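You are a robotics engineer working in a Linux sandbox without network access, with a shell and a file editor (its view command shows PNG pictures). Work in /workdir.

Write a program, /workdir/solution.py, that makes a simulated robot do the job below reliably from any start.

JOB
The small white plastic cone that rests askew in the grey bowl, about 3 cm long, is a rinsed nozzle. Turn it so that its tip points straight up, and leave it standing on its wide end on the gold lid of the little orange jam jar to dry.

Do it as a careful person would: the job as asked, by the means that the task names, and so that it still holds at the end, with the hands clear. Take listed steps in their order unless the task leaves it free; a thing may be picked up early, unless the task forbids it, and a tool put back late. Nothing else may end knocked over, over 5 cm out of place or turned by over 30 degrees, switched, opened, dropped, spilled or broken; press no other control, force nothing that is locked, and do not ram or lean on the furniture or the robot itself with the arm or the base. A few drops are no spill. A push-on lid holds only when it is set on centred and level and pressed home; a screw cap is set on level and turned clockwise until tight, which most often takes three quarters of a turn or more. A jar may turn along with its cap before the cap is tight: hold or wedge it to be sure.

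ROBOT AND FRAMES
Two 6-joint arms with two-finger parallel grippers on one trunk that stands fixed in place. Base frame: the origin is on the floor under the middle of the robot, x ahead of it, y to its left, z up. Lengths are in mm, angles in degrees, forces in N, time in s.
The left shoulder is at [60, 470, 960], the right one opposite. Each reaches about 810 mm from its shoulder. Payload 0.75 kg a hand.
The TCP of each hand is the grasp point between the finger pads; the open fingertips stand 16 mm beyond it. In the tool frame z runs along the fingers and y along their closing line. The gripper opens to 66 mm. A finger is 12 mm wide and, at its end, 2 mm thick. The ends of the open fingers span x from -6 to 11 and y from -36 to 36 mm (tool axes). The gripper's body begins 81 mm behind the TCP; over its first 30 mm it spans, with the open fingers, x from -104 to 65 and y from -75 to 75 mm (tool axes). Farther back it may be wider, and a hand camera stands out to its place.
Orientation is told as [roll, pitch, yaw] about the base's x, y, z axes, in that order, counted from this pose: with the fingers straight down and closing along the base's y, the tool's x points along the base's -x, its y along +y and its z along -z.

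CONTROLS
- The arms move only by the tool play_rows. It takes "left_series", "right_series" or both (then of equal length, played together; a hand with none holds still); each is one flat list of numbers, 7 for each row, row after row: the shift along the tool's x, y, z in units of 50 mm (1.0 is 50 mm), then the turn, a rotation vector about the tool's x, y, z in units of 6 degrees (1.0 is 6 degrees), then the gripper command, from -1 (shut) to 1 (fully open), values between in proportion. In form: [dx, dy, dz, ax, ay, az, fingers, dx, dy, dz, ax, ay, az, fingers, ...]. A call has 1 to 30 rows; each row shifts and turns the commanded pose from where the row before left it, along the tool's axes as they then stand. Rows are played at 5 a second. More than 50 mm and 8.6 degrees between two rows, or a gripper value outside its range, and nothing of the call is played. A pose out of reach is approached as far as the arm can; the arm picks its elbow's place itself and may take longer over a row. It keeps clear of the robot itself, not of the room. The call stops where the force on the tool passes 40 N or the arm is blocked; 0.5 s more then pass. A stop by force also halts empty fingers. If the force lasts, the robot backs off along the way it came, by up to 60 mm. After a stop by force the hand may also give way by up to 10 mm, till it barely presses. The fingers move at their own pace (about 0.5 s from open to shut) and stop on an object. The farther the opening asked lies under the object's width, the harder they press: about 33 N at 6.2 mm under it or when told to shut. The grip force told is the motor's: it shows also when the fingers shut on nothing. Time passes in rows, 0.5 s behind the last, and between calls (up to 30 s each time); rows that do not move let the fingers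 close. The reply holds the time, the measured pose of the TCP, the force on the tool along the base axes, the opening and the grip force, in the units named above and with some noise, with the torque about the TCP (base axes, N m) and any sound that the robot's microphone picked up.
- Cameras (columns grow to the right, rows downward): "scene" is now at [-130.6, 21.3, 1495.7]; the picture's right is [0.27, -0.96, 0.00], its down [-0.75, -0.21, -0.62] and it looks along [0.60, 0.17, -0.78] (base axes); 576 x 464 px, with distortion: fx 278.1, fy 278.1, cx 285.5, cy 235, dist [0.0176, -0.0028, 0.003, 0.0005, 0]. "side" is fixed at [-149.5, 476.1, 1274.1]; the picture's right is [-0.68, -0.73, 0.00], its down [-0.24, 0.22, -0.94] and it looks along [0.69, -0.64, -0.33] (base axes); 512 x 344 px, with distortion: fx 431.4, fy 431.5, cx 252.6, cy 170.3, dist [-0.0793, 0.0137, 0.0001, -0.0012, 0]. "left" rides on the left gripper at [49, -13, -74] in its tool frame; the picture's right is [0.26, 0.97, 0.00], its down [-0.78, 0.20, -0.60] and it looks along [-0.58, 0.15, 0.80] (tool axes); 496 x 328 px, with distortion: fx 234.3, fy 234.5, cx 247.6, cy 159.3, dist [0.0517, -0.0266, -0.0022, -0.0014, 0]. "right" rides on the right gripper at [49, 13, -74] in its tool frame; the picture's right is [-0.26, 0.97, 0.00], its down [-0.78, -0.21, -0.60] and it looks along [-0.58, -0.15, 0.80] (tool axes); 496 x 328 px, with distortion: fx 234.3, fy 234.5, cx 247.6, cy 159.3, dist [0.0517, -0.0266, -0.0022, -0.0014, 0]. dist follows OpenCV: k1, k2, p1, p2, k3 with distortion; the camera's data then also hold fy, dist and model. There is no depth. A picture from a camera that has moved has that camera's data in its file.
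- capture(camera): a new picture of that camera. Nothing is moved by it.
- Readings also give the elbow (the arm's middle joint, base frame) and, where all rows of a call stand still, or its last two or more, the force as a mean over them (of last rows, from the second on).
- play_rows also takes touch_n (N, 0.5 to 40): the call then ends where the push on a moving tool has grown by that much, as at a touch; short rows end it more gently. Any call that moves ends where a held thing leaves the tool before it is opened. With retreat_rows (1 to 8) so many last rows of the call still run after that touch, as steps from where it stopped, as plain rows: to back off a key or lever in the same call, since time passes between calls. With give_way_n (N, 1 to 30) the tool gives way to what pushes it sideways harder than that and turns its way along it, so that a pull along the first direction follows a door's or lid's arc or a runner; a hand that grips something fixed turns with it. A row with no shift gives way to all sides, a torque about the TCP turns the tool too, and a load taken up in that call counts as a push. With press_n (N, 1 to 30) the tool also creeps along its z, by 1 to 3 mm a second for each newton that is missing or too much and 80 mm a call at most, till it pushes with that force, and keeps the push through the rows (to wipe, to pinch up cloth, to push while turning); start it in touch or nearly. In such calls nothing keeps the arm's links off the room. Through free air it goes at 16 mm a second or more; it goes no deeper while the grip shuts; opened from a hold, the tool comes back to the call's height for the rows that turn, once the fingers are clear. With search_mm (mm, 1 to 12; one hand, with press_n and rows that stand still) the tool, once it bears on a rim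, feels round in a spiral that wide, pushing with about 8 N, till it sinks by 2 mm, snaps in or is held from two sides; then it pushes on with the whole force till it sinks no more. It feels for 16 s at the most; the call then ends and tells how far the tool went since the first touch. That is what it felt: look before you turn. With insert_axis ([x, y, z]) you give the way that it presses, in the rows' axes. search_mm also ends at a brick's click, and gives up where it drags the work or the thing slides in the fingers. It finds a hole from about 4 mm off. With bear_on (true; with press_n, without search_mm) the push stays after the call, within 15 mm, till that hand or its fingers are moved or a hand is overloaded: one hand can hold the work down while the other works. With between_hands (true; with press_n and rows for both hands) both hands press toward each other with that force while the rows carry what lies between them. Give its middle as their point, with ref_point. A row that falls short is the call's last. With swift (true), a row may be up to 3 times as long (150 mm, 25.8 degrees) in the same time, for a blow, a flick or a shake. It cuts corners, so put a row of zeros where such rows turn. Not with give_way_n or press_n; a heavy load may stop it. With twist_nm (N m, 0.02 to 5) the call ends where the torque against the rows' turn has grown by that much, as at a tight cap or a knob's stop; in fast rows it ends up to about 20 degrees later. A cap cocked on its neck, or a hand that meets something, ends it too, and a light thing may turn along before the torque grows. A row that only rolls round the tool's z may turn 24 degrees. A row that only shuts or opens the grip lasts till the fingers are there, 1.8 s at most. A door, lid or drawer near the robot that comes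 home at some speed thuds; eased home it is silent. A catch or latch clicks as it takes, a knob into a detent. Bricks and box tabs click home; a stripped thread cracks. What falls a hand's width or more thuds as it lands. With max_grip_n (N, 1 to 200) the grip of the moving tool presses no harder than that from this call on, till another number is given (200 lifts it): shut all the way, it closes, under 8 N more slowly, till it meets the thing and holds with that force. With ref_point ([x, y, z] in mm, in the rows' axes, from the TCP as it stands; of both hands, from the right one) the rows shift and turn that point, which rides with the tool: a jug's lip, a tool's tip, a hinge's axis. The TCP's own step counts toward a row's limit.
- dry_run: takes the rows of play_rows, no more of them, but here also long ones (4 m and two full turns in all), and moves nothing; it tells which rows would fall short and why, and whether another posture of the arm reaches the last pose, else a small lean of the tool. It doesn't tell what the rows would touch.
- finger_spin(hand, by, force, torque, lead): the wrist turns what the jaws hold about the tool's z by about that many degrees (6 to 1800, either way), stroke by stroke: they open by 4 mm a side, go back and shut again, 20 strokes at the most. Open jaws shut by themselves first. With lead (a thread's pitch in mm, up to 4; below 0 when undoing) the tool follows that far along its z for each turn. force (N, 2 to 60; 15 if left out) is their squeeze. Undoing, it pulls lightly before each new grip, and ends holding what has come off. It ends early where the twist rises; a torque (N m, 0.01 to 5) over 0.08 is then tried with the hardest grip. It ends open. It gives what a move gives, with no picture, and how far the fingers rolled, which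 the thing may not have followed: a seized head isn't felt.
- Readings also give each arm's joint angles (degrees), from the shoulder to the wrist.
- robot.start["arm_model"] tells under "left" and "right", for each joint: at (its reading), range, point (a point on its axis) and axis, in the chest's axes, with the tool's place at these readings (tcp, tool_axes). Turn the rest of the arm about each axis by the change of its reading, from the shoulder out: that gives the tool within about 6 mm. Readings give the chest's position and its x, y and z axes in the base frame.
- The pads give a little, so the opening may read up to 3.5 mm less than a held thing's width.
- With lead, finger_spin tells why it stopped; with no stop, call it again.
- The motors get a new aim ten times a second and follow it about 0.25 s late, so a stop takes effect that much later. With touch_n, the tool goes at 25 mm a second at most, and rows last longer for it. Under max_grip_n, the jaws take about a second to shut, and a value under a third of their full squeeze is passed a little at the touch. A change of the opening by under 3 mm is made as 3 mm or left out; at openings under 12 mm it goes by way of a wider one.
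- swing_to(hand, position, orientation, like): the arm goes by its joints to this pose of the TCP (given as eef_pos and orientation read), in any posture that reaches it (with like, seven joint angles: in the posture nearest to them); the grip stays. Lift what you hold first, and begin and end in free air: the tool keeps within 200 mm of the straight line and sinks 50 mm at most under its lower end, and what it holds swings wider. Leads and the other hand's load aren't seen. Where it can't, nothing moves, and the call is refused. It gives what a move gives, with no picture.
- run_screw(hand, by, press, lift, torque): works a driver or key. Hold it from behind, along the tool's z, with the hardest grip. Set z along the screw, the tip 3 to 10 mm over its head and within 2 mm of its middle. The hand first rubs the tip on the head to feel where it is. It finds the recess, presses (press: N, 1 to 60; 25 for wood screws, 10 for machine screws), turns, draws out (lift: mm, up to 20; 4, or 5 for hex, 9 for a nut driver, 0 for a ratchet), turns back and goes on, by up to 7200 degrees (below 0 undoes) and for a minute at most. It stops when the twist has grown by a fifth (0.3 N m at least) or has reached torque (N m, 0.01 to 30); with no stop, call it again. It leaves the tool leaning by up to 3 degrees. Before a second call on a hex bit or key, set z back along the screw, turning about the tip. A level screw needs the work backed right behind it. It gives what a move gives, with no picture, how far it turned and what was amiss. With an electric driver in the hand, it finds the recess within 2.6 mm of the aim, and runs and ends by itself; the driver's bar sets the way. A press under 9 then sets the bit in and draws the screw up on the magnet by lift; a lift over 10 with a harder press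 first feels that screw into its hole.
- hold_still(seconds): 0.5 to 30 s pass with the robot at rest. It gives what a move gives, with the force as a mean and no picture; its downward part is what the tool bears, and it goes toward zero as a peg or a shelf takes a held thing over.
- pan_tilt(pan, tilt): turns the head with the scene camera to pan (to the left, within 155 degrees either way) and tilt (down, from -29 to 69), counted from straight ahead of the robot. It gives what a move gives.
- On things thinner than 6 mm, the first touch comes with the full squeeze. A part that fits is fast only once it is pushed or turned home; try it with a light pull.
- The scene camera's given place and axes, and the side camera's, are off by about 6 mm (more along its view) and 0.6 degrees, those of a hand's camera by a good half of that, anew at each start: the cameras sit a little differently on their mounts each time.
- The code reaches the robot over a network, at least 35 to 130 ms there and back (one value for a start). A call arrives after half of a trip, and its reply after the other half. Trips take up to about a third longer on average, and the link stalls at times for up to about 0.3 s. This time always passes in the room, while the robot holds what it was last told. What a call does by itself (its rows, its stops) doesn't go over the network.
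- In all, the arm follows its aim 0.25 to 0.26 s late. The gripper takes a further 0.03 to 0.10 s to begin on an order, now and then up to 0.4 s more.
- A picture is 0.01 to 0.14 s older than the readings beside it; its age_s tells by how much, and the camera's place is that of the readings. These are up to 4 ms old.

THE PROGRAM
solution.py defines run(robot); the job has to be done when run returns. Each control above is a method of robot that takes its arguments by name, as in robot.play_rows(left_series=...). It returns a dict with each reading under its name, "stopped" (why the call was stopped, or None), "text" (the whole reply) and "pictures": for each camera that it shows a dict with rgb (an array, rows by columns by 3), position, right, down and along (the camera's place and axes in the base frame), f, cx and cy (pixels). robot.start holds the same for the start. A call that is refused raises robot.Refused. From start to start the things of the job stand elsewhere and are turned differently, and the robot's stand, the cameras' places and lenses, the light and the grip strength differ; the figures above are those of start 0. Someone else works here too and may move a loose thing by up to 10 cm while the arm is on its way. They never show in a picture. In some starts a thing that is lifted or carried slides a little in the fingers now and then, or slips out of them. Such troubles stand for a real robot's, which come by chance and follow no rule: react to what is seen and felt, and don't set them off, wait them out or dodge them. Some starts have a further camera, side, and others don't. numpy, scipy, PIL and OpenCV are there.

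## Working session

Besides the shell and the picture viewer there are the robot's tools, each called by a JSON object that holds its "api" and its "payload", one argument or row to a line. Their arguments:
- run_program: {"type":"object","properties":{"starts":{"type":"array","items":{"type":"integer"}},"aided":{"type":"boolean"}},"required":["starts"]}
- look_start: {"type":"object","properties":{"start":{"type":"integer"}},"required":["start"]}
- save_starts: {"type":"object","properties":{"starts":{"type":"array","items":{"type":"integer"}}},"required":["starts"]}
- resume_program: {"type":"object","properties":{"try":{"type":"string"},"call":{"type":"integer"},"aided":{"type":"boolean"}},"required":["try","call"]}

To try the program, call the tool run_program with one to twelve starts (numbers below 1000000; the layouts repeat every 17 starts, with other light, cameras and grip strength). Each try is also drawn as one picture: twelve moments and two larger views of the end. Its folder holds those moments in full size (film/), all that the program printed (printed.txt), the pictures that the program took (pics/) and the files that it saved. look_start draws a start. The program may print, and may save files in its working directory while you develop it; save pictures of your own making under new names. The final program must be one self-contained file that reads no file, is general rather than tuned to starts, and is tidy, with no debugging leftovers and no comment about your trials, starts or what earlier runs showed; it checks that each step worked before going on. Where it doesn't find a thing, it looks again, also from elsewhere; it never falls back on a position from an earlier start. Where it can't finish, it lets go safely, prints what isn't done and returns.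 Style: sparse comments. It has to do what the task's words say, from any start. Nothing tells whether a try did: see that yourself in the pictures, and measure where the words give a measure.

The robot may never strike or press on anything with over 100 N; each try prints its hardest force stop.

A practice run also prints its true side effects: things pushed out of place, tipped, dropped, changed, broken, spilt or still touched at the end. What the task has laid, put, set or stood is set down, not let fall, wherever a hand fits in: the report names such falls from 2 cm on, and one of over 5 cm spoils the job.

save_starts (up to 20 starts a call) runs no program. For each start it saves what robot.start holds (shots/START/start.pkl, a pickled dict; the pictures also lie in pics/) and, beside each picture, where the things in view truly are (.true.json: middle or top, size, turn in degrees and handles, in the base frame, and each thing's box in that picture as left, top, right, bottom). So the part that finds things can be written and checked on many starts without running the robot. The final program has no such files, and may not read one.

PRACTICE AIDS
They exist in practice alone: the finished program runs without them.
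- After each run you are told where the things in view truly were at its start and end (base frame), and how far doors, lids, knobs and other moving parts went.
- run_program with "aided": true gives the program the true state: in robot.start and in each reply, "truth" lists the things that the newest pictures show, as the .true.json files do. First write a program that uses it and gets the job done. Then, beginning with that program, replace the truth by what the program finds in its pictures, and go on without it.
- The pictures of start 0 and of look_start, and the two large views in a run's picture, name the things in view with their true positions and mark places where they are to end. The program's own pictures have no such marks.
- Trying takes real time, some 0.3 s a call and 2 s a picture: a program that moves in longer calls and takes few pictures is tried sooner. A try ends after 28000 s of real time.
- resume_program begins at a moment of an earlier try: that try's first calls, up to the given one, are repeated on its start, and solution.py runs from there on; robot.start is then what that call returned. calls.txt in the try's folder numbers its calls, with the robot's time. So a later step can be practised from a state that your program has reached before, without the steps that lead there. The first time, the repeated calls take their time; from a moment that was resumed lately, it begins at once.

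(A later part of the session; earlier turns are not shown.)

```bash
cd /workdir && python final.py && wc solution.py && sed -n 1,330p solution.py
```

```text
1243 lines
 1242  7264 58390 solution.py
"""Takes the nozzle out of the bowl and stands it, tip up, on the lid of the jam jar."""
import copy
from functools import lru_cache

import cv2
import numpy as np
from scipy.optimize import least_squares
from scipy.spatial.transform import Rotation

UP = np.array([0.0, 0.0, 1.0])
TOOL_DOWN = np.diag([-1.0, 1.0, -1.0])


class Trouble(Exception):
    """A step did not work; the job starts over from a fresh look."""


def unit(v):
    v = np.asarray(v, float)
    return v / np.maximum(np.linalg.norm(v, axis=-1, keepdims=True), 1e-9)


def length(v):
    return float(np.linalg.norm(v))


def turn(rotvec):
    return cv2.Rodrigues(np.asarray(rotvec, float))[0]


def swivel(heading, lean=0.0):
    """A turn by heading about z, of a frame whose z leans back by lean (degrees)."""
    return turn(np.radians(heading) * UP) @ turn([0, -np.radians(lean), 0])


def turn_of(matrix):
    return Rotation.from_matrix(matrix).as_rotvec()


def angle(a, b):
    return float(np.degrees(np.arccos(np.clip(unit(a) @ unit(b), -1, 1))))


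def align(a, b):
    """The shortest turn that takes direction a to direction b."""
    return turn(unit(np.cross(a, b)) * np.radians(angle(a, b)))


def pointing(axis):
    """A frame with this z whose y is level."""
    return swivel(np.degrees(np.arctan2(axis[1], axis[0])), -angle(axis, UP))


def circle(n):
    a = np.arange(n) * 2 * np.pi / n
    return np.c_[np.cos(a), np.sin(a), np.zeros(n)]


def grid(*axes):
    return np.stack(np.meshgrid(*axes, indexing="ij"), -1).reshape(-1, len(axes))


def span(half, step):
    return np.arange(-round(half / step), round(half / step) + 1) * step


class Pose:
    def __init__(self, p=(0, 0, 0), R=np.eye(3)):
        self.p, self.R = np.array(p, float), np.array(R, float)

    def __call__(self, points):
        return np.asarray(points) @ self.R.T + self.p

    def __matmul__(self, other):
        return Pose(self(other.p), self.R @ other.R)

    def inverse(self):
        return Pose(-self.R.T @ self.p, self.R.T)

    def shifted(self, by):
        return Pose(self.p + by, self.R)


# Sizes of the things (mm). Profiles give height, radius and whether an edge shows there.
COUNTER = 850.0
NOZZLE = np.array([[0, 9, 1], [8, 9, 0], [28, 3, 1]], float)
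JAR = np.array([[-41, 20.5, 1], [-12, 21, 0], [-8.3, 19.8, 1], [0, 20, 1]])
BOWL_INSIDE = np.array([[-51, 0], [-51, 21], [-46, 38.5], [-39.5, 48], [-30, 55], [-16, 60], [0, 65]])
BOWL_OUTSIDE = np.array([[1, 66], [0, 69], [-35, 61], [-58, 35], [-58, 0]])
JAR_HEIGHT, RIM_HEIGHT, RIM_RADIUS = 43.0, 58.0, 65.0

# A finger in the tool frame, as sections: z, least x, greatest x, thickness.
FINGER = np.array([[16, -2, 8, 1.8], [0, -7.3, 11.2, 8.6], [-34, -20, 25, 24], [-45, -25, 28, 25], [-62, -25, 26, 25]])
# The rest of the left hand, as boxes: rail, camera, bracket and wrist.
BODY = np.array([[[-32, 32], [-76, 76], [-115, -70]], [[42, 66], [-28, 2], [-100, -64]],
                 [[-104, 0], [-28, 28], [-152, -100]], [[-35, 35], [-35, 35], [-240, -115]]])
PAD = np.array([3.0, 0.0, 13.5])
GRIP_HEIGHT, ROCK = 6.5, 7.0
OPENING = 28
GRIP_FORCE = 12
FAR, NEAR = 62, 26
SAFE_HEIGHT, CARRY_HEIGHT, LOOK_HEIGHT = 968, 944, 930
CLEAR_DEPTH = 160
MOST_TILT = 25
LYING = 106.7


def sample(image, uv):
    uv = np.asarray(uv, np.float32)
    flat = uv.reshape(-1, 2)
    flat = np.pad(flat, ((0, -len(flat) % 1024), (0, 0))).reshape(-1, 1024, 2)
    values = cv2.remap(image, flat, None, cv2.INTER_LINEAR, borderValue=np.nan)
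    return values.ravel()[:uv.size // 2].reshape(uv.shape[:-1])


class View:
    """A picture with its camera. free is 1 where nothing of the hand hides the view."""

    def __init__(self, picture):
        axes = np.array([picture["right"], picture["down"], picture["along"]]).T
        self.camera = Pose(picture["position"], Rotation.from_matrix(axes).as_matrix())
        self.focal = np.array([picture["f"], picture.get("fy", picture["f"])])
        self.centre = np.array([picture["cx"], picture["cy"]])
        self.dist = np.array(picture.get("dist", np.zeros(5)), float)
        self.rgb = np.asarray(picture["rgb"], np.float32)
        smooth = cv2.GaussianBlur(self.rgb, (0, 0), 0.7)
        self.light = smooth.mean(2)
        self.grey = np.log(self.light + 8)
        red, green, blue = np.log(smooth + 10).transpose(2, 0, 1)
        self.yellow, self.red = green - blue, red - green
        self.white = 0.6 * self.grey - self.yellow - self.red
        self.free = np.ones_like(self.light)
        self.tool = None
        self.maps = {}

    def within(self, frame):
        """The same view, told in another frame."""
        view = copy.copy(self)
        view.camera = frame.inverse() @ self.camera
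        view.tool = frame.inverse() @ self.tool
        view.maps = {}
        return view

    def project(self, points):
        q = (np.asarray(points) - self.camera.p) @ self.camera.R
        z = np.maximum(q[..., 2], 1)
        x, y = q[..., 0] / z, q[..., 1] / z
        k1, k2, p1, p2, k3 = self.dist
        r = np.minimum(x * x + y * y, 2.2)
        return np.stack([x * k + 2 * p1 * x * y + p2 * (r + 2 * x * x),
                         y * k + p1 * (r + 2 * y * y) + 2 * p2 * x * y], -1) * self.focal + self.centre

    def at(self, image, points):
        """The image's values at points in space; nan where they are hidden or outside the picture."""
        return sample(np.where(self.free > 0, image, np.float32(np.nan)), self.project(points))

    def region(self, points, grow=0):
        mask = np.zeros(self.light.shape, np.uint8)
        hull = cv2.convexHull(np.clip(self.project(points), -2000, 2000).round().astype(np.int32))
        cv2.fillConvexPoly(mask, hull, 1)
        change = cv2.dilate if grow > 0 else cv2.erode
        return change(mask, cv2.getStructuringElement(cv2.MORPH_ELLIPSE, (2 * abs(grow) + 1,) * 2)).astype(np.float32)

    def without(self, points, grow=3):
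        """The same view with a convex thing masked."""
        view = copy.copy(self)
        view.free, view.maps = self.free * (1 - self.region(points, grow)), {}
        return view

    def edge_maps(self, coarse):
        """Strength (0 to 1) of sharp edges of either sign, one map for each of 12 directions, stacked."""
        if not self.maps:
            logs = np.log(self.rgb + 10)
            grey, yellow = np.log(self.rgb.mean(2) + 10), logs[..., :2].mean(2) - logs[..., 2]
            y, x = np.mgrid[-6:7, -6:7]
            maps = []
            for a in np.arange(12) * np.pi / 12:
                t, n = x * np.cos(a) + y * np.sin(a), y * np.cos(a) - x * np.sin(a)
                near, wide = (n * np.exp(-n * n / (2 * s * s) - t * t / 8) for s in (0.9, 2.2))
                kernel = near / np.sum(near * n) - 0.8 * wide / np.sum(wide * n)
                kernel /= kernel[n > 0].sum()
                maps.append(np.hypot(cv2.filter2D(grey, -1, kernel), 0.35 * cv2.filter2D(yellow, -1, kernel)))
            maps = np.array(maps)
            floor = 3 * np.median(maps[:, self.free > 0]) + 0.01 if self.free.any() else 1
            maps = (maps - 0.5 * np.roll(maps, 6, 0)).clip(0) / (maps + floor) * self.free
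            self.maps[False] = np.vstack(maps).astype(np.float32)
            self.maps[True] = cv2.blur(cv2.dilate(self.maps[False], np.ones((3, 3))), (3, 3))
        return self.maps[coarse]


def find_steps(view, uv, normal, reach):
    """Along each normal, the place where the picture steps most steeply from light to dark."""
    offsets = np.arange(-reach - 1, reach + 1.01, 0.5)
    profile = sample(view.light, uv[:, None] + offsets[:, None] * normal[:, None])
    fall = np.nan_to_num(profile[:, :-2] - profile[:, 2:])
    k, i = np.clip(fall.argmax(1), 1, fall.shape[1] - 2), np.arange(len(uv))
    a, b, c = fall[i, k - 1], fall[i, k], fall[i, k + 1]
    step = offsets[k + 1] + 0.25 * np.clip((a - c) / (a - 2 * b + c - 1e-6), -1, 1)
    return uv + step[:, None] * normal, (b > 4) & (np.nan_to_num(sample(view.free, uv)) > 0.99)


def fit_edges(view, model, x, spread, reaches):
    """Fits model(x) -> (points, tangents), light on its left, to the picture. Gives x and the count that fits."""
    first = np.array(x, float)
    for reach in reaches:
        points, tangents = model(x)
        uv = view.project(points)
        t = unit(view.project(points + 0.1 * tangents) - uv)
        normal = np.c_[-t[:, 1], t[:, 0]]
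        found, ok = find_steps(view, uv, normal, reach)

        def misfit(y):
            return np.r_[np.sum((view.project(model(y)[0]) - found) * normal, 1)[ok], 0.3 * (y - first) / spread]

        x = least_squares(misfit, x, loss="cauchy", f_scale=0.5, x_scale=spread, max_nfev=20).x
    return x, int(np.sum(np.abs(misfit(x)[:ok.sum()]) < 0.8))


def finger_corners(width, side):
    return np.array([[x, side * (width / 2 + y), z] for z, low, high, thick in FINGER
                     for x in (low, high) for y in (0, thick)])


def camera_shift(view, width):
    """How far a hand's camera sits from where it is said to, judged by the fingertips; None if they don't show."""
    edges = np.array([[[11.2, 8.6, 0], [7.9, 1.8, 16]], [[7.9, 0, 16], [-2, 0, 16]], [[-2, 0, 16], [-7.3, 1.35, 0]]])
    along = np.linspace(0.15, 0.85, 8)[:, None]
    points = np.vstack([(a + along * (b - a) + [0, width / 2, 0]) * [1, s, 1] for s in (-1, 1) for a, b in edges])
    tangents = np.vstack([np.tile(unit(a - b) * [s, 1, s], (8, 1)) for s in (-1, 1) for a, b in edges])
    view = view.within(view.tool)
    view.free = np.ones_like(view.light)
    shifts = grid(span(9, 0.75), span(8, 0.75), span(12, 1.5))
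    uv = view.project(points - shifts[:, None])
    t = unit(view.project(points + 0.1 * tangents) - view.project(points))
    normal = 1.8 * np.c_[-t[:, 1], t[:, 0]]
    score = np.nan_to_num(sample(view.grey, uv - normal) - sample(view.grey, uv + normal)).clip(-0.6, 0.6).mean(1)
    shift, count = fit_edges(view, lambda x: (points - x, tangents), shifts[score.argmax()], np.full(3, 5.0), (3, 2, 2))
    return shift if count >= 40 else None


def find_rim(view, guess, search):
    """The pose of the bowl's rim near a guess of it, or None."""
    ring = circle(120)

    def model(x):
        rim = Pose(guess.p + x[:3], turn([x[3], x[4], 0]) @ guess.R)
        return rim(ring * RIM_RADIUS), np.cross(UP, ring) @ rim.R.T

    points, outward = model(np.zeros(5))[0][::2], 1.5 * ring[::2] @ guess.R.T
    shifts = grid(span(search, 2), span(search, 2), span(min(search, 12), 3))
    inner, outer = (view.at(view.grey, shifts[:, None] + points + side * outward) for side in (-1, 1))
    shift = shifts[np.nan_to_num(inner - outer).clip(-0.4, 0.4).sum(1).argmax()]
    tilt = np.radians(3 if search > 20 else 0.5)
    x, count = fit_edges(view, model, np.r_[shift, 0, 0], np.array([20, 20, 20, tilt, tilt]), (5, 3, 2, 2))
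    shown = np.isfinite(view.at(view.grey, model(x)[0])).sum()
    if count < max(25, 0.6 * shown):
        return None
    return Pose(guess.p + x[:3], turn([x[3], x[4], 0]) @ guess.R)


def outline(profile, eye, base, axis):
    """Edges that a turned shape shows to an eye, for many poses at once: points, tangents and weights."""
    along = np.sum((eye - base) * axis, 1, keepdims=True)
    across = eye - base - along * axis
    far = np.linalg.norm(across, axis=1, keepdims=True) + 1e-9
    frame = np.stack([across / far, np.cross(axis, across / far), axis], 1)
    heights, radii, edged = profile.T
    slopes = np.diff(radii) / np.diff(heights)
    h = heights[0] + (np.arange(8) + 0.5) / 8 * np.ptp(heights)
    r, slope = np.interp(h, heights, radii), slopes[np.searchsorted(heights, h) - 1]
    c = (r + slope * (along - h)) / far
    s = np.sqrt(np.clip(1 - c * c, 0, 1))
    parts = [(np.stack([r * c, side * r * s, h + 0 * c], -1), np.stack([slope * c, side * slope * s, 1 + 0 * c], -1),
              (s > 0.2) * np.ptp(heights) / 8) for side in (-1, 1)]
    for k in np.flatnonzero(edged):
        ring = circle(int(8 + 1.4 * radii[k]))
        shown = far * ring[:, 0] > radii[k] + slopes[min(k, len(slopes) - 1)] * (along - heights[k])
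        shown |= (k == 0) & (along < heights[0]) | (k == len(slopes)) & (along > heights[-1])
        each = np.ones((len(base), 1, 1))
        parts.append((each * (ring * radii[k] + heights[k] * UP), each * np.cross(UP, ring), shown * 3.0))
    points, tangents, weights = (np.concatenate(p, 1) for p in zip(*parts))
    return base[:, None] + points @ frame, tangents @ frame, weights


def outline_score(views, profile, base, axis, coarse=False):
    """How much of the shape's outline the views bear out, from 0 to 1, for each pose."""
    total = 0
    for view in views:
        points, tangents, weights = outline(profile, view.camera.p, base, axis)
        uv = view.project(points)
        t = view.project(points + 0.1 * tangents) - uv
        shown = np.nan_to_num(sample(view.free, uv))
        uv[..., 1] += np.round(np.arctan2(t[..., 1], t[..., 0]) * 12 / np.pi) % 12 * view.free.shape[0]
        found = np.nan_to_num(sample(view.edge_maps(coarse), uv)) * (shown > 0)
        total = total + np.sum(weights * (found + 0.15 * (1 - shown)), 1) / weights.sum(1)
    return total / len(views)


def maximise(score, spread, rounds=9):
    """Cross-entropy search about zero; score(samples, coarse) rates many samples at once."""
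    random = np.random.default_rng(0)
    mean, root = np.zeros(len(spread)), np.diag(spread)
    for i in range(rounds):
        samples = mean + random.standard_normal((260, len(spread))) @ root.T
        elite = samples[np.argsort(-score(samples, i < 2))[:26]]
        root = np.linalg.cholesky(0.9 * np.cov(elite.T) + 0.2 * root @ root.T + 1e-9 * np.eye(len(spread)))
        mean = elite.mean(0)
    return mean, float(score(mean[None], False)[0])


def refine_nozzle(views, nozzle, shift, tilt, firm=0.0):
    """Fits the nozzle's pose (origin on the wide end, z to the tip) about a guess. Gives it and its score."""
    spread = np.r_[shift, shift, shift, np.radians([tilt, tilt])]

    def poses(x):
        axis = unit(np.c_[x[:, 3:], np.ones(len(x))]) @ nozzle.R.T
        return nozzle(x[:, :3] + 12 * UP) - 12 * axis, axis

    def score(x, coarse):
        return outline_score(views, NOZZLE, *poses(x), coarse) - firm * np.sum((x / spread) ** 2, 1)

    base, axis = poses(maximise(score, spread)[0][None])
    return Pose(base[0], align(nozzle.R[:, 2], axis[0]) @ nozzle.R), float(outline_score(views, NOZZLE, base, axis)[0])


def bowl_floor(xy):
    """Points and normals of the bowl's inside under xy, in the frame of its rim."""
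    r = np.linalg.norm(xy, axis=-1, keepdims=True)
    inner, outer = (np.interp(r + d, BOWL_INSIDE[:, 1], BOWL_INSIDE[:, 0]) for d in (-8, 8))
```

```bash
cd /workdir && sed -n 331,790p solution.py
```

```text
    normal = unit(np.concatenate([-unit(xy) * (outer - inner) / 16, np.ones_like(r)], -1))
    return np.concatenate([xy, (inner + outer) / 2], -1), normal


def flat_floor(xy):
    return np.c_[xy, np.zeros(len(xy))], np.tile(UP, (len(xy), 1))


def resting(floor, spots):
    """Nozzle poses on a floor, as wide ends and axes: those that stand on the spots, and those that lie across them."""
    headings = np.tile(circle(20)[:, :2], (len(spots[::2]), 1))
    middles = np.repeat(spots[::2], 20, 0)
    (wide, n0), (tip, n1) = floor(middles - 12 * headings), floor(middles + 15 * headings)
    return floor(spots), (wide + 9 * n0, unit(tip + 3 * n1 - wide - 9 * n0))


def promising(views, base, axis, count=3):
    """The few of many nozzle poses that suit the views best and differ from each other."""
    score, poses = outline_score(views, NOZZLE, base, axis, True), []
    for _ in range(count):
        k = score.argmax()
        poses.append(Pose(base[k], pointing(axis[k])))
        score[(np.linalg.norm(base - base[k], axis=1) < 6) & (axis @ axis[k] > 0.85)] = -1
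    return poses


def best(fits):
    return max(fits, key=lambda fit: fit[1])


def find_in_bowl(views):
    """The nozzle's best pose in views that are told in the frame of the bowl's rim, and its score."""
    spots = grid(span(44, 2), span(44, 2))
    return best(refine_nozzle(views, pose, 1.5, 6)
                for poses in resting(bowl_floor, spots[np.linalg.norm(spots, axis=1) < 44])
                for pose in promising(views, *poses))


def lean_of(held):
    return np.degrees(np.arctan2(-held.R[0, 2], -held.R[2, 2]))


def find_in_hand(view, held, anywhere):
    """The nozzle's pose in the hand and its score: close to the given pose, or wherever it may have slid."""
    view = view.within(view.tool)
    view.free = np.ones_like(view.free)
    kept = refine_nozzle([view], held, 1.2, 4, 0.004)
    if not anywhere:
        return kept
    lean, skew, x, z = grid(np.radians(span(42, 7)), np.radians(span(14, 7)), span(6, 1.5), span(9, 1.5)).T
    lean += np.radians(lean_of(held))
    axis = -np.c_[np.sin(lean) * np.cos(skew), np.sin(skew), np.cos(lean) * np.cos(skew)]
    base = held(GRIP_HEIGHT * UP) * [1, 0, 1] + np.c_[x, 0 * x, z] - GRIP_HEIGHT * axis
    slid = best(refine_nozzle([view], pose, 1.2, 4, 0.004) for pose in promising([view], base, axis))
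    return slid if slid[1] > kept[1] + 0.04 else kept


def mean_seen(values, least=0.3):
    """Mean over the last axis of what is not nan; nan where too little of it is seen."""
    count = np.isfinite(values).sum(-1)
    return np.where(count >= least * values.shape[-1], np.nansum(values, -1) / np.maximum(count, 1), np.nan)


def rate_lids(view, places):
    """How well each place suits the jar's lid: a gold disc, with the orange jar below it."""
    toward = unit((view.camera.p - places) * [1, 1, 0])
    frame = np.stack([toward, np.cross(UP, toward), np.broadcast_to(UP, toward.shape)], 1)
    ring = circle(16)
    top = places[:, None] + np.vstack([ring * 17, ring[::2] * 9]) @ frame
    around = places[:, None] + ring[4:13] * 28 @ frame
    wall = places[:, None] + np.vstack([ring[[-3, -2, -1, 0, 1, 2, 3]] * 20 - UP * h for h in (13, 22, 32)]) @ frame
    gold = view.yellow - 1.3 * view.red
    lead = [mean_seen(view.at(m, top)) - mean_seen(view.at(m, around)) for m in (gold, view.yellow)]
    uneven = mean_seen(np.abs(view.at(gold, top) - mean_seen(view.at(gold, top))[:, None]))
    orange = np.sort(np.nan_to_num(view.at(view.red, wall), nan=-1))[:, -4] - mean_seen(view.at(view.red, top))
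    return np.nan_to_num(np.minimum(*lead) - uneven + orange.clip(-0.15, 0.15), nan=-1)


def rate_bowls(view, places):
    """How well each place suits the bowl's rim: light and colourless inside, dark at the edge, wood beyond."""
    ring = circle(24)
    inside = places[:, None] + np.vstack([ring * 56, ring[::2] * 40, ring[::4] * 20])
    edge = np.fmin(*(view.at(view.grey, places[:, None] + ring * r) for r in (67, 71)))
    step = mean_seen((view.at(view.grey, inside[:, :24]) - edge).clip(-0.3, 0.3), 0.8)
    warmth = view.yellow + view.red
    warm = view.at(warmth, inside)
    beyond = mean_seen(view.at(warmth, places[:, None] + ring * 100)) - mean_seen(warm)
    rough = mean_seen(np.abs(view.at(view.grey - cv2.GaussianBlur(view.grey, (0, 0), 2), inside[:, 24:])))
    uneven = mean_seen(np.abs(warm - mean_seen(warm)[:, None]))
    return np.nan_to_num(step + beyond.clip(-0.2, 0.2) - 2 * rough - uneven, nan=-1)


def refine_along(view, profile, pose, across, along, tilt, firm=0.005, bonus=lambda *_: 0):
    """Fits a shape in one view, with its own spreads across and along the line of sight. Gives pose and score."""
    frame = align(UP, pose.p - view.camera.p)
    spread = np.r_[across, across, along, np.radians(np.broadcast_to(tilt, 2))]

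    def poses(x):
        return pose.p + x[:, :3] @ frame.T, unit(np.c_[x[:, 3:], np.ones(len(x))]) @ pose.R.T

    def score(x, coarse):
        base, axis = poses(x)
        fit = outline_score([view], profile, base, axis, coarse) + bonus(view, base, axis)
        return fit - firm * np.sum((x / spread) ** 2, 1)

    base, axis = poses(maximise(score, spread)[0][None])
    return Pose(base[0], align(pose.R[:, 2], axis[0]) @ pose.R), float(outline_score([view], profile, base, axis)[0])


def lid_seam(view, lids, axes):
    """How clearly gold turns to orange at the lower edge of a lid, for each pose."""
    toward = view.camera.p - lids.mean(0)
    arc = circle(24)[np.arange(-4, 5)] @ swivel(np.degrees(np.arctan2(toward[1], toward[0]))).T * JAR[2, 1]
    above, below = (view.at(view.red, (lids + (JAR[2, 0] + by) * axes)[:, None] + arc) for by in (3, -3))
    return np.nan_to_num(below - above).clip(-0.25, 0.25).mean(1)


def find_lid(view, guess, search):
    """The pose of the jar's lid at a guess of it or else within search of that, or None.

    With no search the guess's distance is kept, as the hand hides too much of a close lid to judge that.
    """
    places = guess.p + grid(span(search, 3), span(search, 3), [-4, 4, 12])
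    starts, along = ([guess.p, places[rate_lids(view, places).argmax()]], 8) if search else ([guess.p], 0.7)
    fits = []
    for start in starts:
        lid, _ = refine_along(view, JAR, Pose(start, guess.R), 3, along, 1.2, 0.002, lid_seam)
        lid, score = refine_along(view, JAR, lid, 1, 0.4 * along, 0.8, 0.002, lid_seam)
        fits.append((lid, score, lid_seam(view, lid.p[None], lid.R[None, :, 2])[0]))
    lid, score, seam = max(fits, key=lambda fit: fit[1] + fit[2])
    return lid if score + min(seam, 0.15) > 0.5 and seam > 0.06 else None


def rate_whites(view, places):
    """How well each place suits a small white thing on a darker or warmer surface."""
    around = np.sort(np.nan_to_num(view.at(view.white, places[:, None] + circle(24) * 25), nan=-9))
    shown = np.sum(around > -9, 1)
    middle = view.at(view.white, places[:, None] + circle(4) * 3).mean(1)
    return np.nan_to_num(middle - around[np.arange(len(places)), -1 - shown // 5], nan=-1) * (shown > 6)


def white_spots(view, floor, search):
    """Places on a flat floor, within search of its origin, where something small and white shows."""
    offsets = grid(span(search, 3), span(search, 3), [0])
    places = floor(offsets[np.linalg.norm(offsets, axis=1) <= search])
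    return peaks(places, rate_whites(view, places + 10 * UP), 0.22, 2, 25)


def white_flanks(view, base, axis):
    """How much whiter the picture is inside the nozzle's flanks than outside, for each pose."""
    heights = np.linspace(3, 23, 6)[:, None]
    radii = np.interp(heights, *NOZZLE.T[:2])
    middles, across = base[:, None] + heights * axis[:, None], unit(np.cross(axis, base - view.camera.p))[:, None]
    inner, outer = (np.hstack([view.at(view.white, middles + side * (radii + by) * across) for side in (-1, 1)])
                    for by in (-2.5, 3))
    return np.nan_to_num(inner - outer).clip(-0.3, 0.3).mean(1)


def find_loose(view, floor, search, doubt):
    """The nozzle's pose on a flat floor whose distance is known to within doubt, or None."""
    standing, lying = resting(flat_floor, grid(span(16, 2), span(16, 2)))
    for spot in white_spots(view, floor, search):
        there = Pose(spot, floor.R)
        nozzle, score = best(refine_along(view, NOZZLE, there @ pose, 1.5, doubt, [2, swing], bonus=white_flanks)
                             for poses, swing in ((standing, 2), (lying, 6))
                             for pose in promising([view.within(there)], *poses))
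        flanks = white_flanks(view, nozzle.p[None], nozzle.R[None, :, 2])[0]
        if score + 3 * flanks > 1.35:
            return nozzle
    return None


def find_shifted(view, nozzle, search):
    """The pose of a nozzle that is turned as given and lies within search of the given place."""
    base = nozzle.p + grid(span(search, 2), span(search, 2), [0])
    start = promising([view], base, np.tile(nozzle.R[:, 2], (len(base), 1)), 1)[0]
    return refine_along(view, NOZZLE, start, 1.5, 6, [2, 4])[0]


def peaks(places, ratings, least, count, apart=50):
    """The best rated places that lie apart from each other."""
    found, ratings = [], ratings.copy()
    while len(found) < count and ratings.max() > least:
        found.append(places[ratings.argmax()])
        ratings[np.linalg.norm(places - found[-1], axis=1) < apart] = -np.inf
    return found


def body_points(profile):
    return np.vstack([circle(16) * radius + height * UP for height, radius in profile[:, :2]])


def hand_points(sign):
    """Points all over the opened hand, and the room that each should have."""
    parts = [grid(*(np.linspace(a, b, int((b - a) / 12) + 2) for a, b in box)) * [1, sign, 1] for box in BODY]
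    for z in np.linspace(FINGER[0, 0], FINGER[-1, 0], 21):
        low, high, thick = (np.interp(-z, -FINGER[:, 0], column) for column in FINGER.T[1:])
        ys = [side * (OPENING / 2 + y) for side in (-1, 1) for y in (0, thick)]
        parts.append(grid(np.linspace(low, high, 3), ys, [z]))
    points = np.vstack(parts)
    return points, 0.07 * (FINGER[0, 0] - points[:, 2])


class Arm:
    """One arm: its kinematics, and moves that make up for the play that friction leaves in the joints."""

    JOINTS = [0, 1, 3, 4, 5, 6]

    def __init__(self, robot, side):
        self.robot, self.side = robot, side
        self.sign = 1 if side == "left" else -1
        model = robot.start["arm_model"][side]
        chest = Pose(robot.start["chest position"], np.array(robot.start["chest axes"]).T)
        self.zero = np.radians(model["at"])[self.JOINTS]
        self.limits = np.radians(model["range"])[self.JOINTS]
        self.points = chest(np.array(model["point"])[self.JOINTS])
        self.axes = unit(np.array(model["axis"])[self.JOINTS] @ chest.R.T)
        self.home = chest @ Pose(model["tcp"], Rotation.from_matrix(np.array(model["tool_axes"]).T).as_matrix())
        self.shoulder, elbow, wrist = self.points[[1, 2, 4]]
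        self.stretch = length(elbow - self.shoulder) + length(wrist - elbow)
        self.wrist = self.home.inverse()(wrist)
        # Reading minus command of each joint after it has moved down (row 0) or up (row 1).
        self.lag = np.radians([[0.15, 1.4, 0.4, 0.1, 0.4, 0.15], [-0.15, -0.6, -0.5, -0.1, -0.1, -0.15]])
        self.q = self.zero
        self.read(robot.start)
        self.aim, self.aim_q = self.pose, self.q
        self.opening = self.width
        self.mount = self.pose.inverse() @ View(robot.start["pictures"][side]).camera
        self.body = hand_points(self.sign)
        self.shifts = []
        self.reserve = 10

    def forward(self, q):
        link, points, axes = Pose(), [], []
        for point, axis, by in zip(self.points, self.axes, q - self.zero):
            points.append(link(point))
            axes.append(link.R @ axis)
            R = turn(axis * by)
            link = link @ Pose(point - R @ point, R)
        tool = link @ self.home
        return tool, np.vstack([np.cross(axes, tool.p - points).T, 200 * np.array(axes).T])

    def solve(self, goal, q):
        for _ in range(40):
            tool, jacobian = self.forward(q)
            error = np.r_[goal.p - tool.p, 200 * turn_of(goal.R @ tool.R.T)]
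            if length(error) < 0.02:
                return q
            step = np.linalg.solve(jacobian.T @ jacobian + 20 * np.eye(6), jacobian.T @ error)
            q = q + step * min(1, 0.5 / np.abs(step).max())
        return None

    def spare_reach(self, goal):
        return self.stretch - 12 - length(goal(self.wrist) - self.shoulder)

    def joints_for(self, goal):
        """Joint angles for a pose, elbow up and wrist unflipped, or None."""
        out, was = goal(self.wrist) - self.shoulder, self.points[4] - self.shoulder
        waist = self.zero[0] + (np.arctan2(out[1], out[0]) - np.arctan2(was[1], was[0])) * self.axes[0, 2]
        q = np.r_[waist, np.radians([15, 85, 0, 60, 0])]
        tool, jacobian = self.forward(q)
        x = align(goal.R[:, 2], tool.R[:, 2]) @ goal.R[:, 0]
        q[5] = np.arctan2(np.cross(tool.R[:, 0], x) @ jacobian[3:, 5] / 200, tool.R[:, 0] @ x)
        q = self.solve(goal, q)
        return None if q is None else (q + np.pi) % (2 * np.pi) - np.pi

    def posture(self, goal):
        """Joint angles for a pose if they leave room to move on from it, or None."""
        q = self.joints_for(goal) if self.spare_reach(goal) > 0 else None
        if q is None or np.any(q < self.limits[:, 0] + 0.1) or np.any(q > self.limits[:, 1] - 0.1):
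            return None
        roll, pitch, spin = np.degrees(q[3:])
        return q if abs(roll) < 100 and 12 < pitch < 110 and abs(spin) < 150 else None

    def read(self, reply):
        R = Rotation.from_euler("xyz", reply[self.side + "_orientation"], degrees=True).as_matrix()
        self.pose = Pose(reply[self.side + "_eef_pos"], R @ TOOL_DOWN)
        self.width = reply[self.side + "_gripper_width"]
        told = np.radians(reply[self.side + "_joint angles"])[self.JOINTS]
        self.q = self.solve(self.pose, told)
        if self.q is None:
            self.q = told

    def play(self, poses, **options):
        rows = []
        for pose in poses:
            step = self.aim.inverse() @ pose
            rows.append([*step.p / 50, *np.degrees(turn_of(step.R)) / 6, np.clip(self.opening / 33 - 1, -1, 1)])
            self.aim = pose
        for first in range(0, len(rows), 30):
            series = [float(x) for row in rows[first:first + 30] for x in row]
            reply = self.robot.play_rows(**{self.side + "_series": series}, **options)
            self.read(reply)
            if reply["stopped"]:
                self.aim, self.aim_q = self.pose, self.q
                # Near full stretch the joints' friction reads as a large force.
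                if self.spare_reach(self.pose) < 40 and length(reply[self.side + "_contact_force"]) > 20:
                    self.reserve += 15
                raise Trouble(f"the {self.side} arm was stopped: {reply['stopped']}")

    def move(self, goal, speed=30, learn=True):
        """Goes to a pose by the joints, at about speed mm a row."""
        q = self.joints_for(goal)
        if q is None:
            raise Trouble(f"the {self.side} arm does not reach that far")
        q = q.clip(self.limits[:, 0] + 0.04, self.limits[:, 1] - 0.04)
        start, travel = self.q, q - self.q
        moving, way = np.abs(travel) > np.radians(0.04), (travel > 0).astype(int)
        lag = np.where(moving, self.lag[way, range(6)], start - self.aim_q)
        tools = [self.forward(start + travel * t)[0] for t in np.linspace(0, 1, 9)]
        rate = max(max(length(b.p - a.p) / speed, length(turn_of(a.R.T @ b.R)) / np.radians(speed / 5))
                   for a, b in zip(tools, tools[1:]))
        steps = np.linspace(1, 0, int(11 * rate) + 3) ** 1.4
        poses = [self.forward(q - travel * t - lag)[0] for t in steps]
        level = poses[-1].p[2] + steps * (poses[0].p[2] - poses[-1].p[2])
        self.play([pose.shifted(max(z - pose.p[2], 0) * UP) for pose, z in zip(poses, level)])
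        self.aim_q = q - lag
        if np.abs(self.q - q).max() > np.radians(5):
            self.aim, self.aim_q = self.pose, self.q
        elif learn:
            self.lag += np.where(way == [[0], [1]], 0.7, 0.45) * moving * (self.q - q)

    def lowest(self, pose):
        return pose(self.body[0])[:, 2].min()

    def raised(self, pose, height):
        """The pose, lifted till the whole hand is above a height and drawn in as far as the arm's reach asks."""
        pose = pose.shifted(max(height - self.lowest(pose), 0) * UP)
        inward = unit((self.shoulder - pose(self.wrist)) * [1, 1, 0])
        return pose.shifted(1.3 * max(self.reserve - self.spare_reach(pose), 0) * inward)

    def travel(self, goal, height, speed=30):
        """Crosses over to a pose at a height, if it is not close by."""
        if length((goal.p - self.pose.p)[:2]) > 30 or length(turn_of(goal.R @ self.pose.R.T)) > 0.4:
            if self.lowest(self.pose) < height - 8:
                self.move(self.raised(self.pose, height), 15)
            if self.lowest(goal) < height - 8:
                self.move(self.raised(goal, height), speed)
        self.move(goal, speed)

    def settle(self, goal, within, speed=10):
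        for _ in range(4):
            self.move(goal, speed)
            if length(self.pose.p - goal.p) < within:
                break

    def lower(self, goal, doubt):
        """Comes down on a surface that lies within doubt of the goal's height, and then stops pressing on it."""
        self.travel(goal.shifted((doubt + 3) * UP), CARRY_HEIGHT, 6)
        for height in np.arange(doubt, -doubt - 3, -2.5):
            was = self.pose.p[2] - goal.p[2]
            self.move(goal.shifted(height * UP), 4, learn=False)
            now = self.pose.p[2] - goal.p[2]
            if now < 1.5 - doubt or (now > height + 4 and now > was - 1):
                break
        self.aim_q = self.q - self.lag.mean(0)
        self.play([self.forward(self.aim_q)[0]])

    def fingers(self, opening, **options):
        self.opening = opening
        self.play([self.aim] * (6 if options else 2), **options)

    def look(self):
        view = View(self.robot.capture(camera=self.side)["pictures"][self.side])
        view.tool = view.camera @ self.mount.inverse()
        if len(self.shifts) < 5 and self.width > OPENING - 3:
            self.shifts += [shift for shift in [camera_shift(view, self.width)] if shift is not None]
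        if self.shifts:
            view.camera = view.camera.shifted(view.tool.R @ np.median(self.shifts, 0))
        for side in (-1, 1):
            view = view.without(view.tool(finger_corners(self.width, side)), 2)
        return view

    def aiming(self, R, target, distance, slant):
        """The pose, turned as R, at which the camera sees the target slanting toward the fingers."""
        return Pose(target - R @ (self.mount.p + distance * unit([-slant, slant * self.sign / 3, 1])), R)

    def looking_at(self, target, distance, swing=0, least_lean=0, roll=0):
        """A pose from which the camera sees the target between and ahead of the fingers, or None."""
        out = target - self.shoulder
        for lean in range(least_lean, 61, 5):
            R = swivel(np.degrees(np.arctan2(out[1], out[0])) + swing, lean) @ swivel(roll) @ TOOL_DOWN
            pose = self.aiming(R, target, distance, 0.47)
            if self.spare_reach(pose) > self.reserve + 20 and self.posture(pose) is not None:
                return self.raised(pose, LOOK_HEIGHT)
        return None


def bowl_gaps():
    """Distance from the bowl's wall, as a picture over height and radius with two pixels to the millimetre."""
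    wall = np.round(2 * (np.vstack([BOWL_INSIDE, BOWL_OUTSIDE]) + [100, 0])).astype(np.int32)
    solid = cv2.fillPoly(np.zeros((400, 400), np.uint8), [wall], 1)
    return (cv2.distanceTransform(1 - solid, cv2.DIST_L2, 0) - cv2.distanceTransform(solid, cv2.DIST_L2, 0)) / 2


BOWL_GAPS = bowl_gaps()


class Surroundings:
    """Counter, bowl, jar and what stands behind them. The slacks allow for things not seen from where the hand is."""

    def __init__(self, counter, rim, lid, back, rim_slack, lid_slack):
        self.counter, self.rim, self.lid = counter.inverse(), rim.inverse(), lid.inverse()
        self.back, self.rim_slack, self.lid_slack = back, rim_slack, lid_slack

    def gap(self, points):
        b, j = self.rim(points), self.lid(points)
        bowl = sample(BOWL_GAPS, (2 * np.c_[b[:, 2] + 100, np.hypot(b[:, 0], b[:, 1])]).clip(0, 398))
        jar = np.maximum(j[:, 2], np.hypot(j[:, 0], j[:, 1]) - JAR[:, 1].max())
        gaps = self.counter(points)[:, 2], bowl - self.rim_slack, jar - self.lid_slack, self.back - points[:, 0]
        return np.min(gaps, 0)


def grip(lean):
    """The nozzle's pose in the hand when the fingers lean from its axis by this angle."""
    R = (swivel(0, lean) @ TOOL_DOWN).T
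    return Pose(PAD - GRIP_HEIGHT * R[:, 2], R)


def backed(tool, by):
    """The pose from which the hand comes in, half along its fingers and half from above."""
    above = unit(UP - tool.R[:, 1] * tool.R[2, 1])
    return tool.shifted(by * unit(above - tool.R[:, 2]))


def rate_pose(arm, tool, things):
    """How well the hand can work at this pose; -inf where it can't."""
    points, room = arm.body
    if arm.spare_reach(tool) < arm.reserve:
        return -np.inf
    gap = min((things.gap(backed(tool, by)(points)) - room).min() for by in (0, 15, 35))
    q = arm.posture(tool) if gap > -2 else None
    if q is None or arm.posture(arm.raised(backed(tool, FAR), 0)) is None:
        return -np.inf
    ahead = tool(points) - tool.p
    overhang = ahead[ahead[:, 2] < 110, 0].max()
    roll, pitch, spin = np.degrees(q[3:])
    strain = (roll / 60) ** 2 + (spin / 100) ** 2 + max(0, 30 - pitch, pitch - 100) / 5
    return 2 * min(gap, 2) + min(arm.spare_reach(tool), 40) / 8 - strain - max(0, overhang - 35) / 10


def set_on(spot, held, heading, lean):
    """The hand's pose that brings the held nozzle down on a spot. A tilted one rocks back a little when let go."""
    R = swivel(heading, lean) @ TOOL_DOWN
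    lowest = (held(body_points(NOZZLE)) @ R.T)[:, 2].min()
    return spot @ Pose(-np.r_[(R @ held(-ROCK * UP))[:2], lowest], R)


def plan_place(arm, held, spot, things, near=None):
    """The rating and the (heading, lean) of the best way to stand the nozzle on a spot. A small tilt rights itself."""
    plan = -np.inf, None
    for off in (0, 5, -5, 10, -10, 15, -15, 20, -20, -24):
        lean = lean_of(held) + off
        if plan[0] > 9 - abs(off) / 2 or angle(swivel(0, lean) @ TOOL_DOWN @ held.R[:, 2], UP) > MOST_TILT:
            continue
        for heading in range(-180, 180, 12):
            tool = set_on(spot, held, heading, lean)
            change = 0 if near is None else np.degrees(length(turn_of(tool.R @ near.T)))
            rating = rate_pose(arm, tool, things) - abs(off) / 2 - change / 40
            if rating > plan[0]:
```

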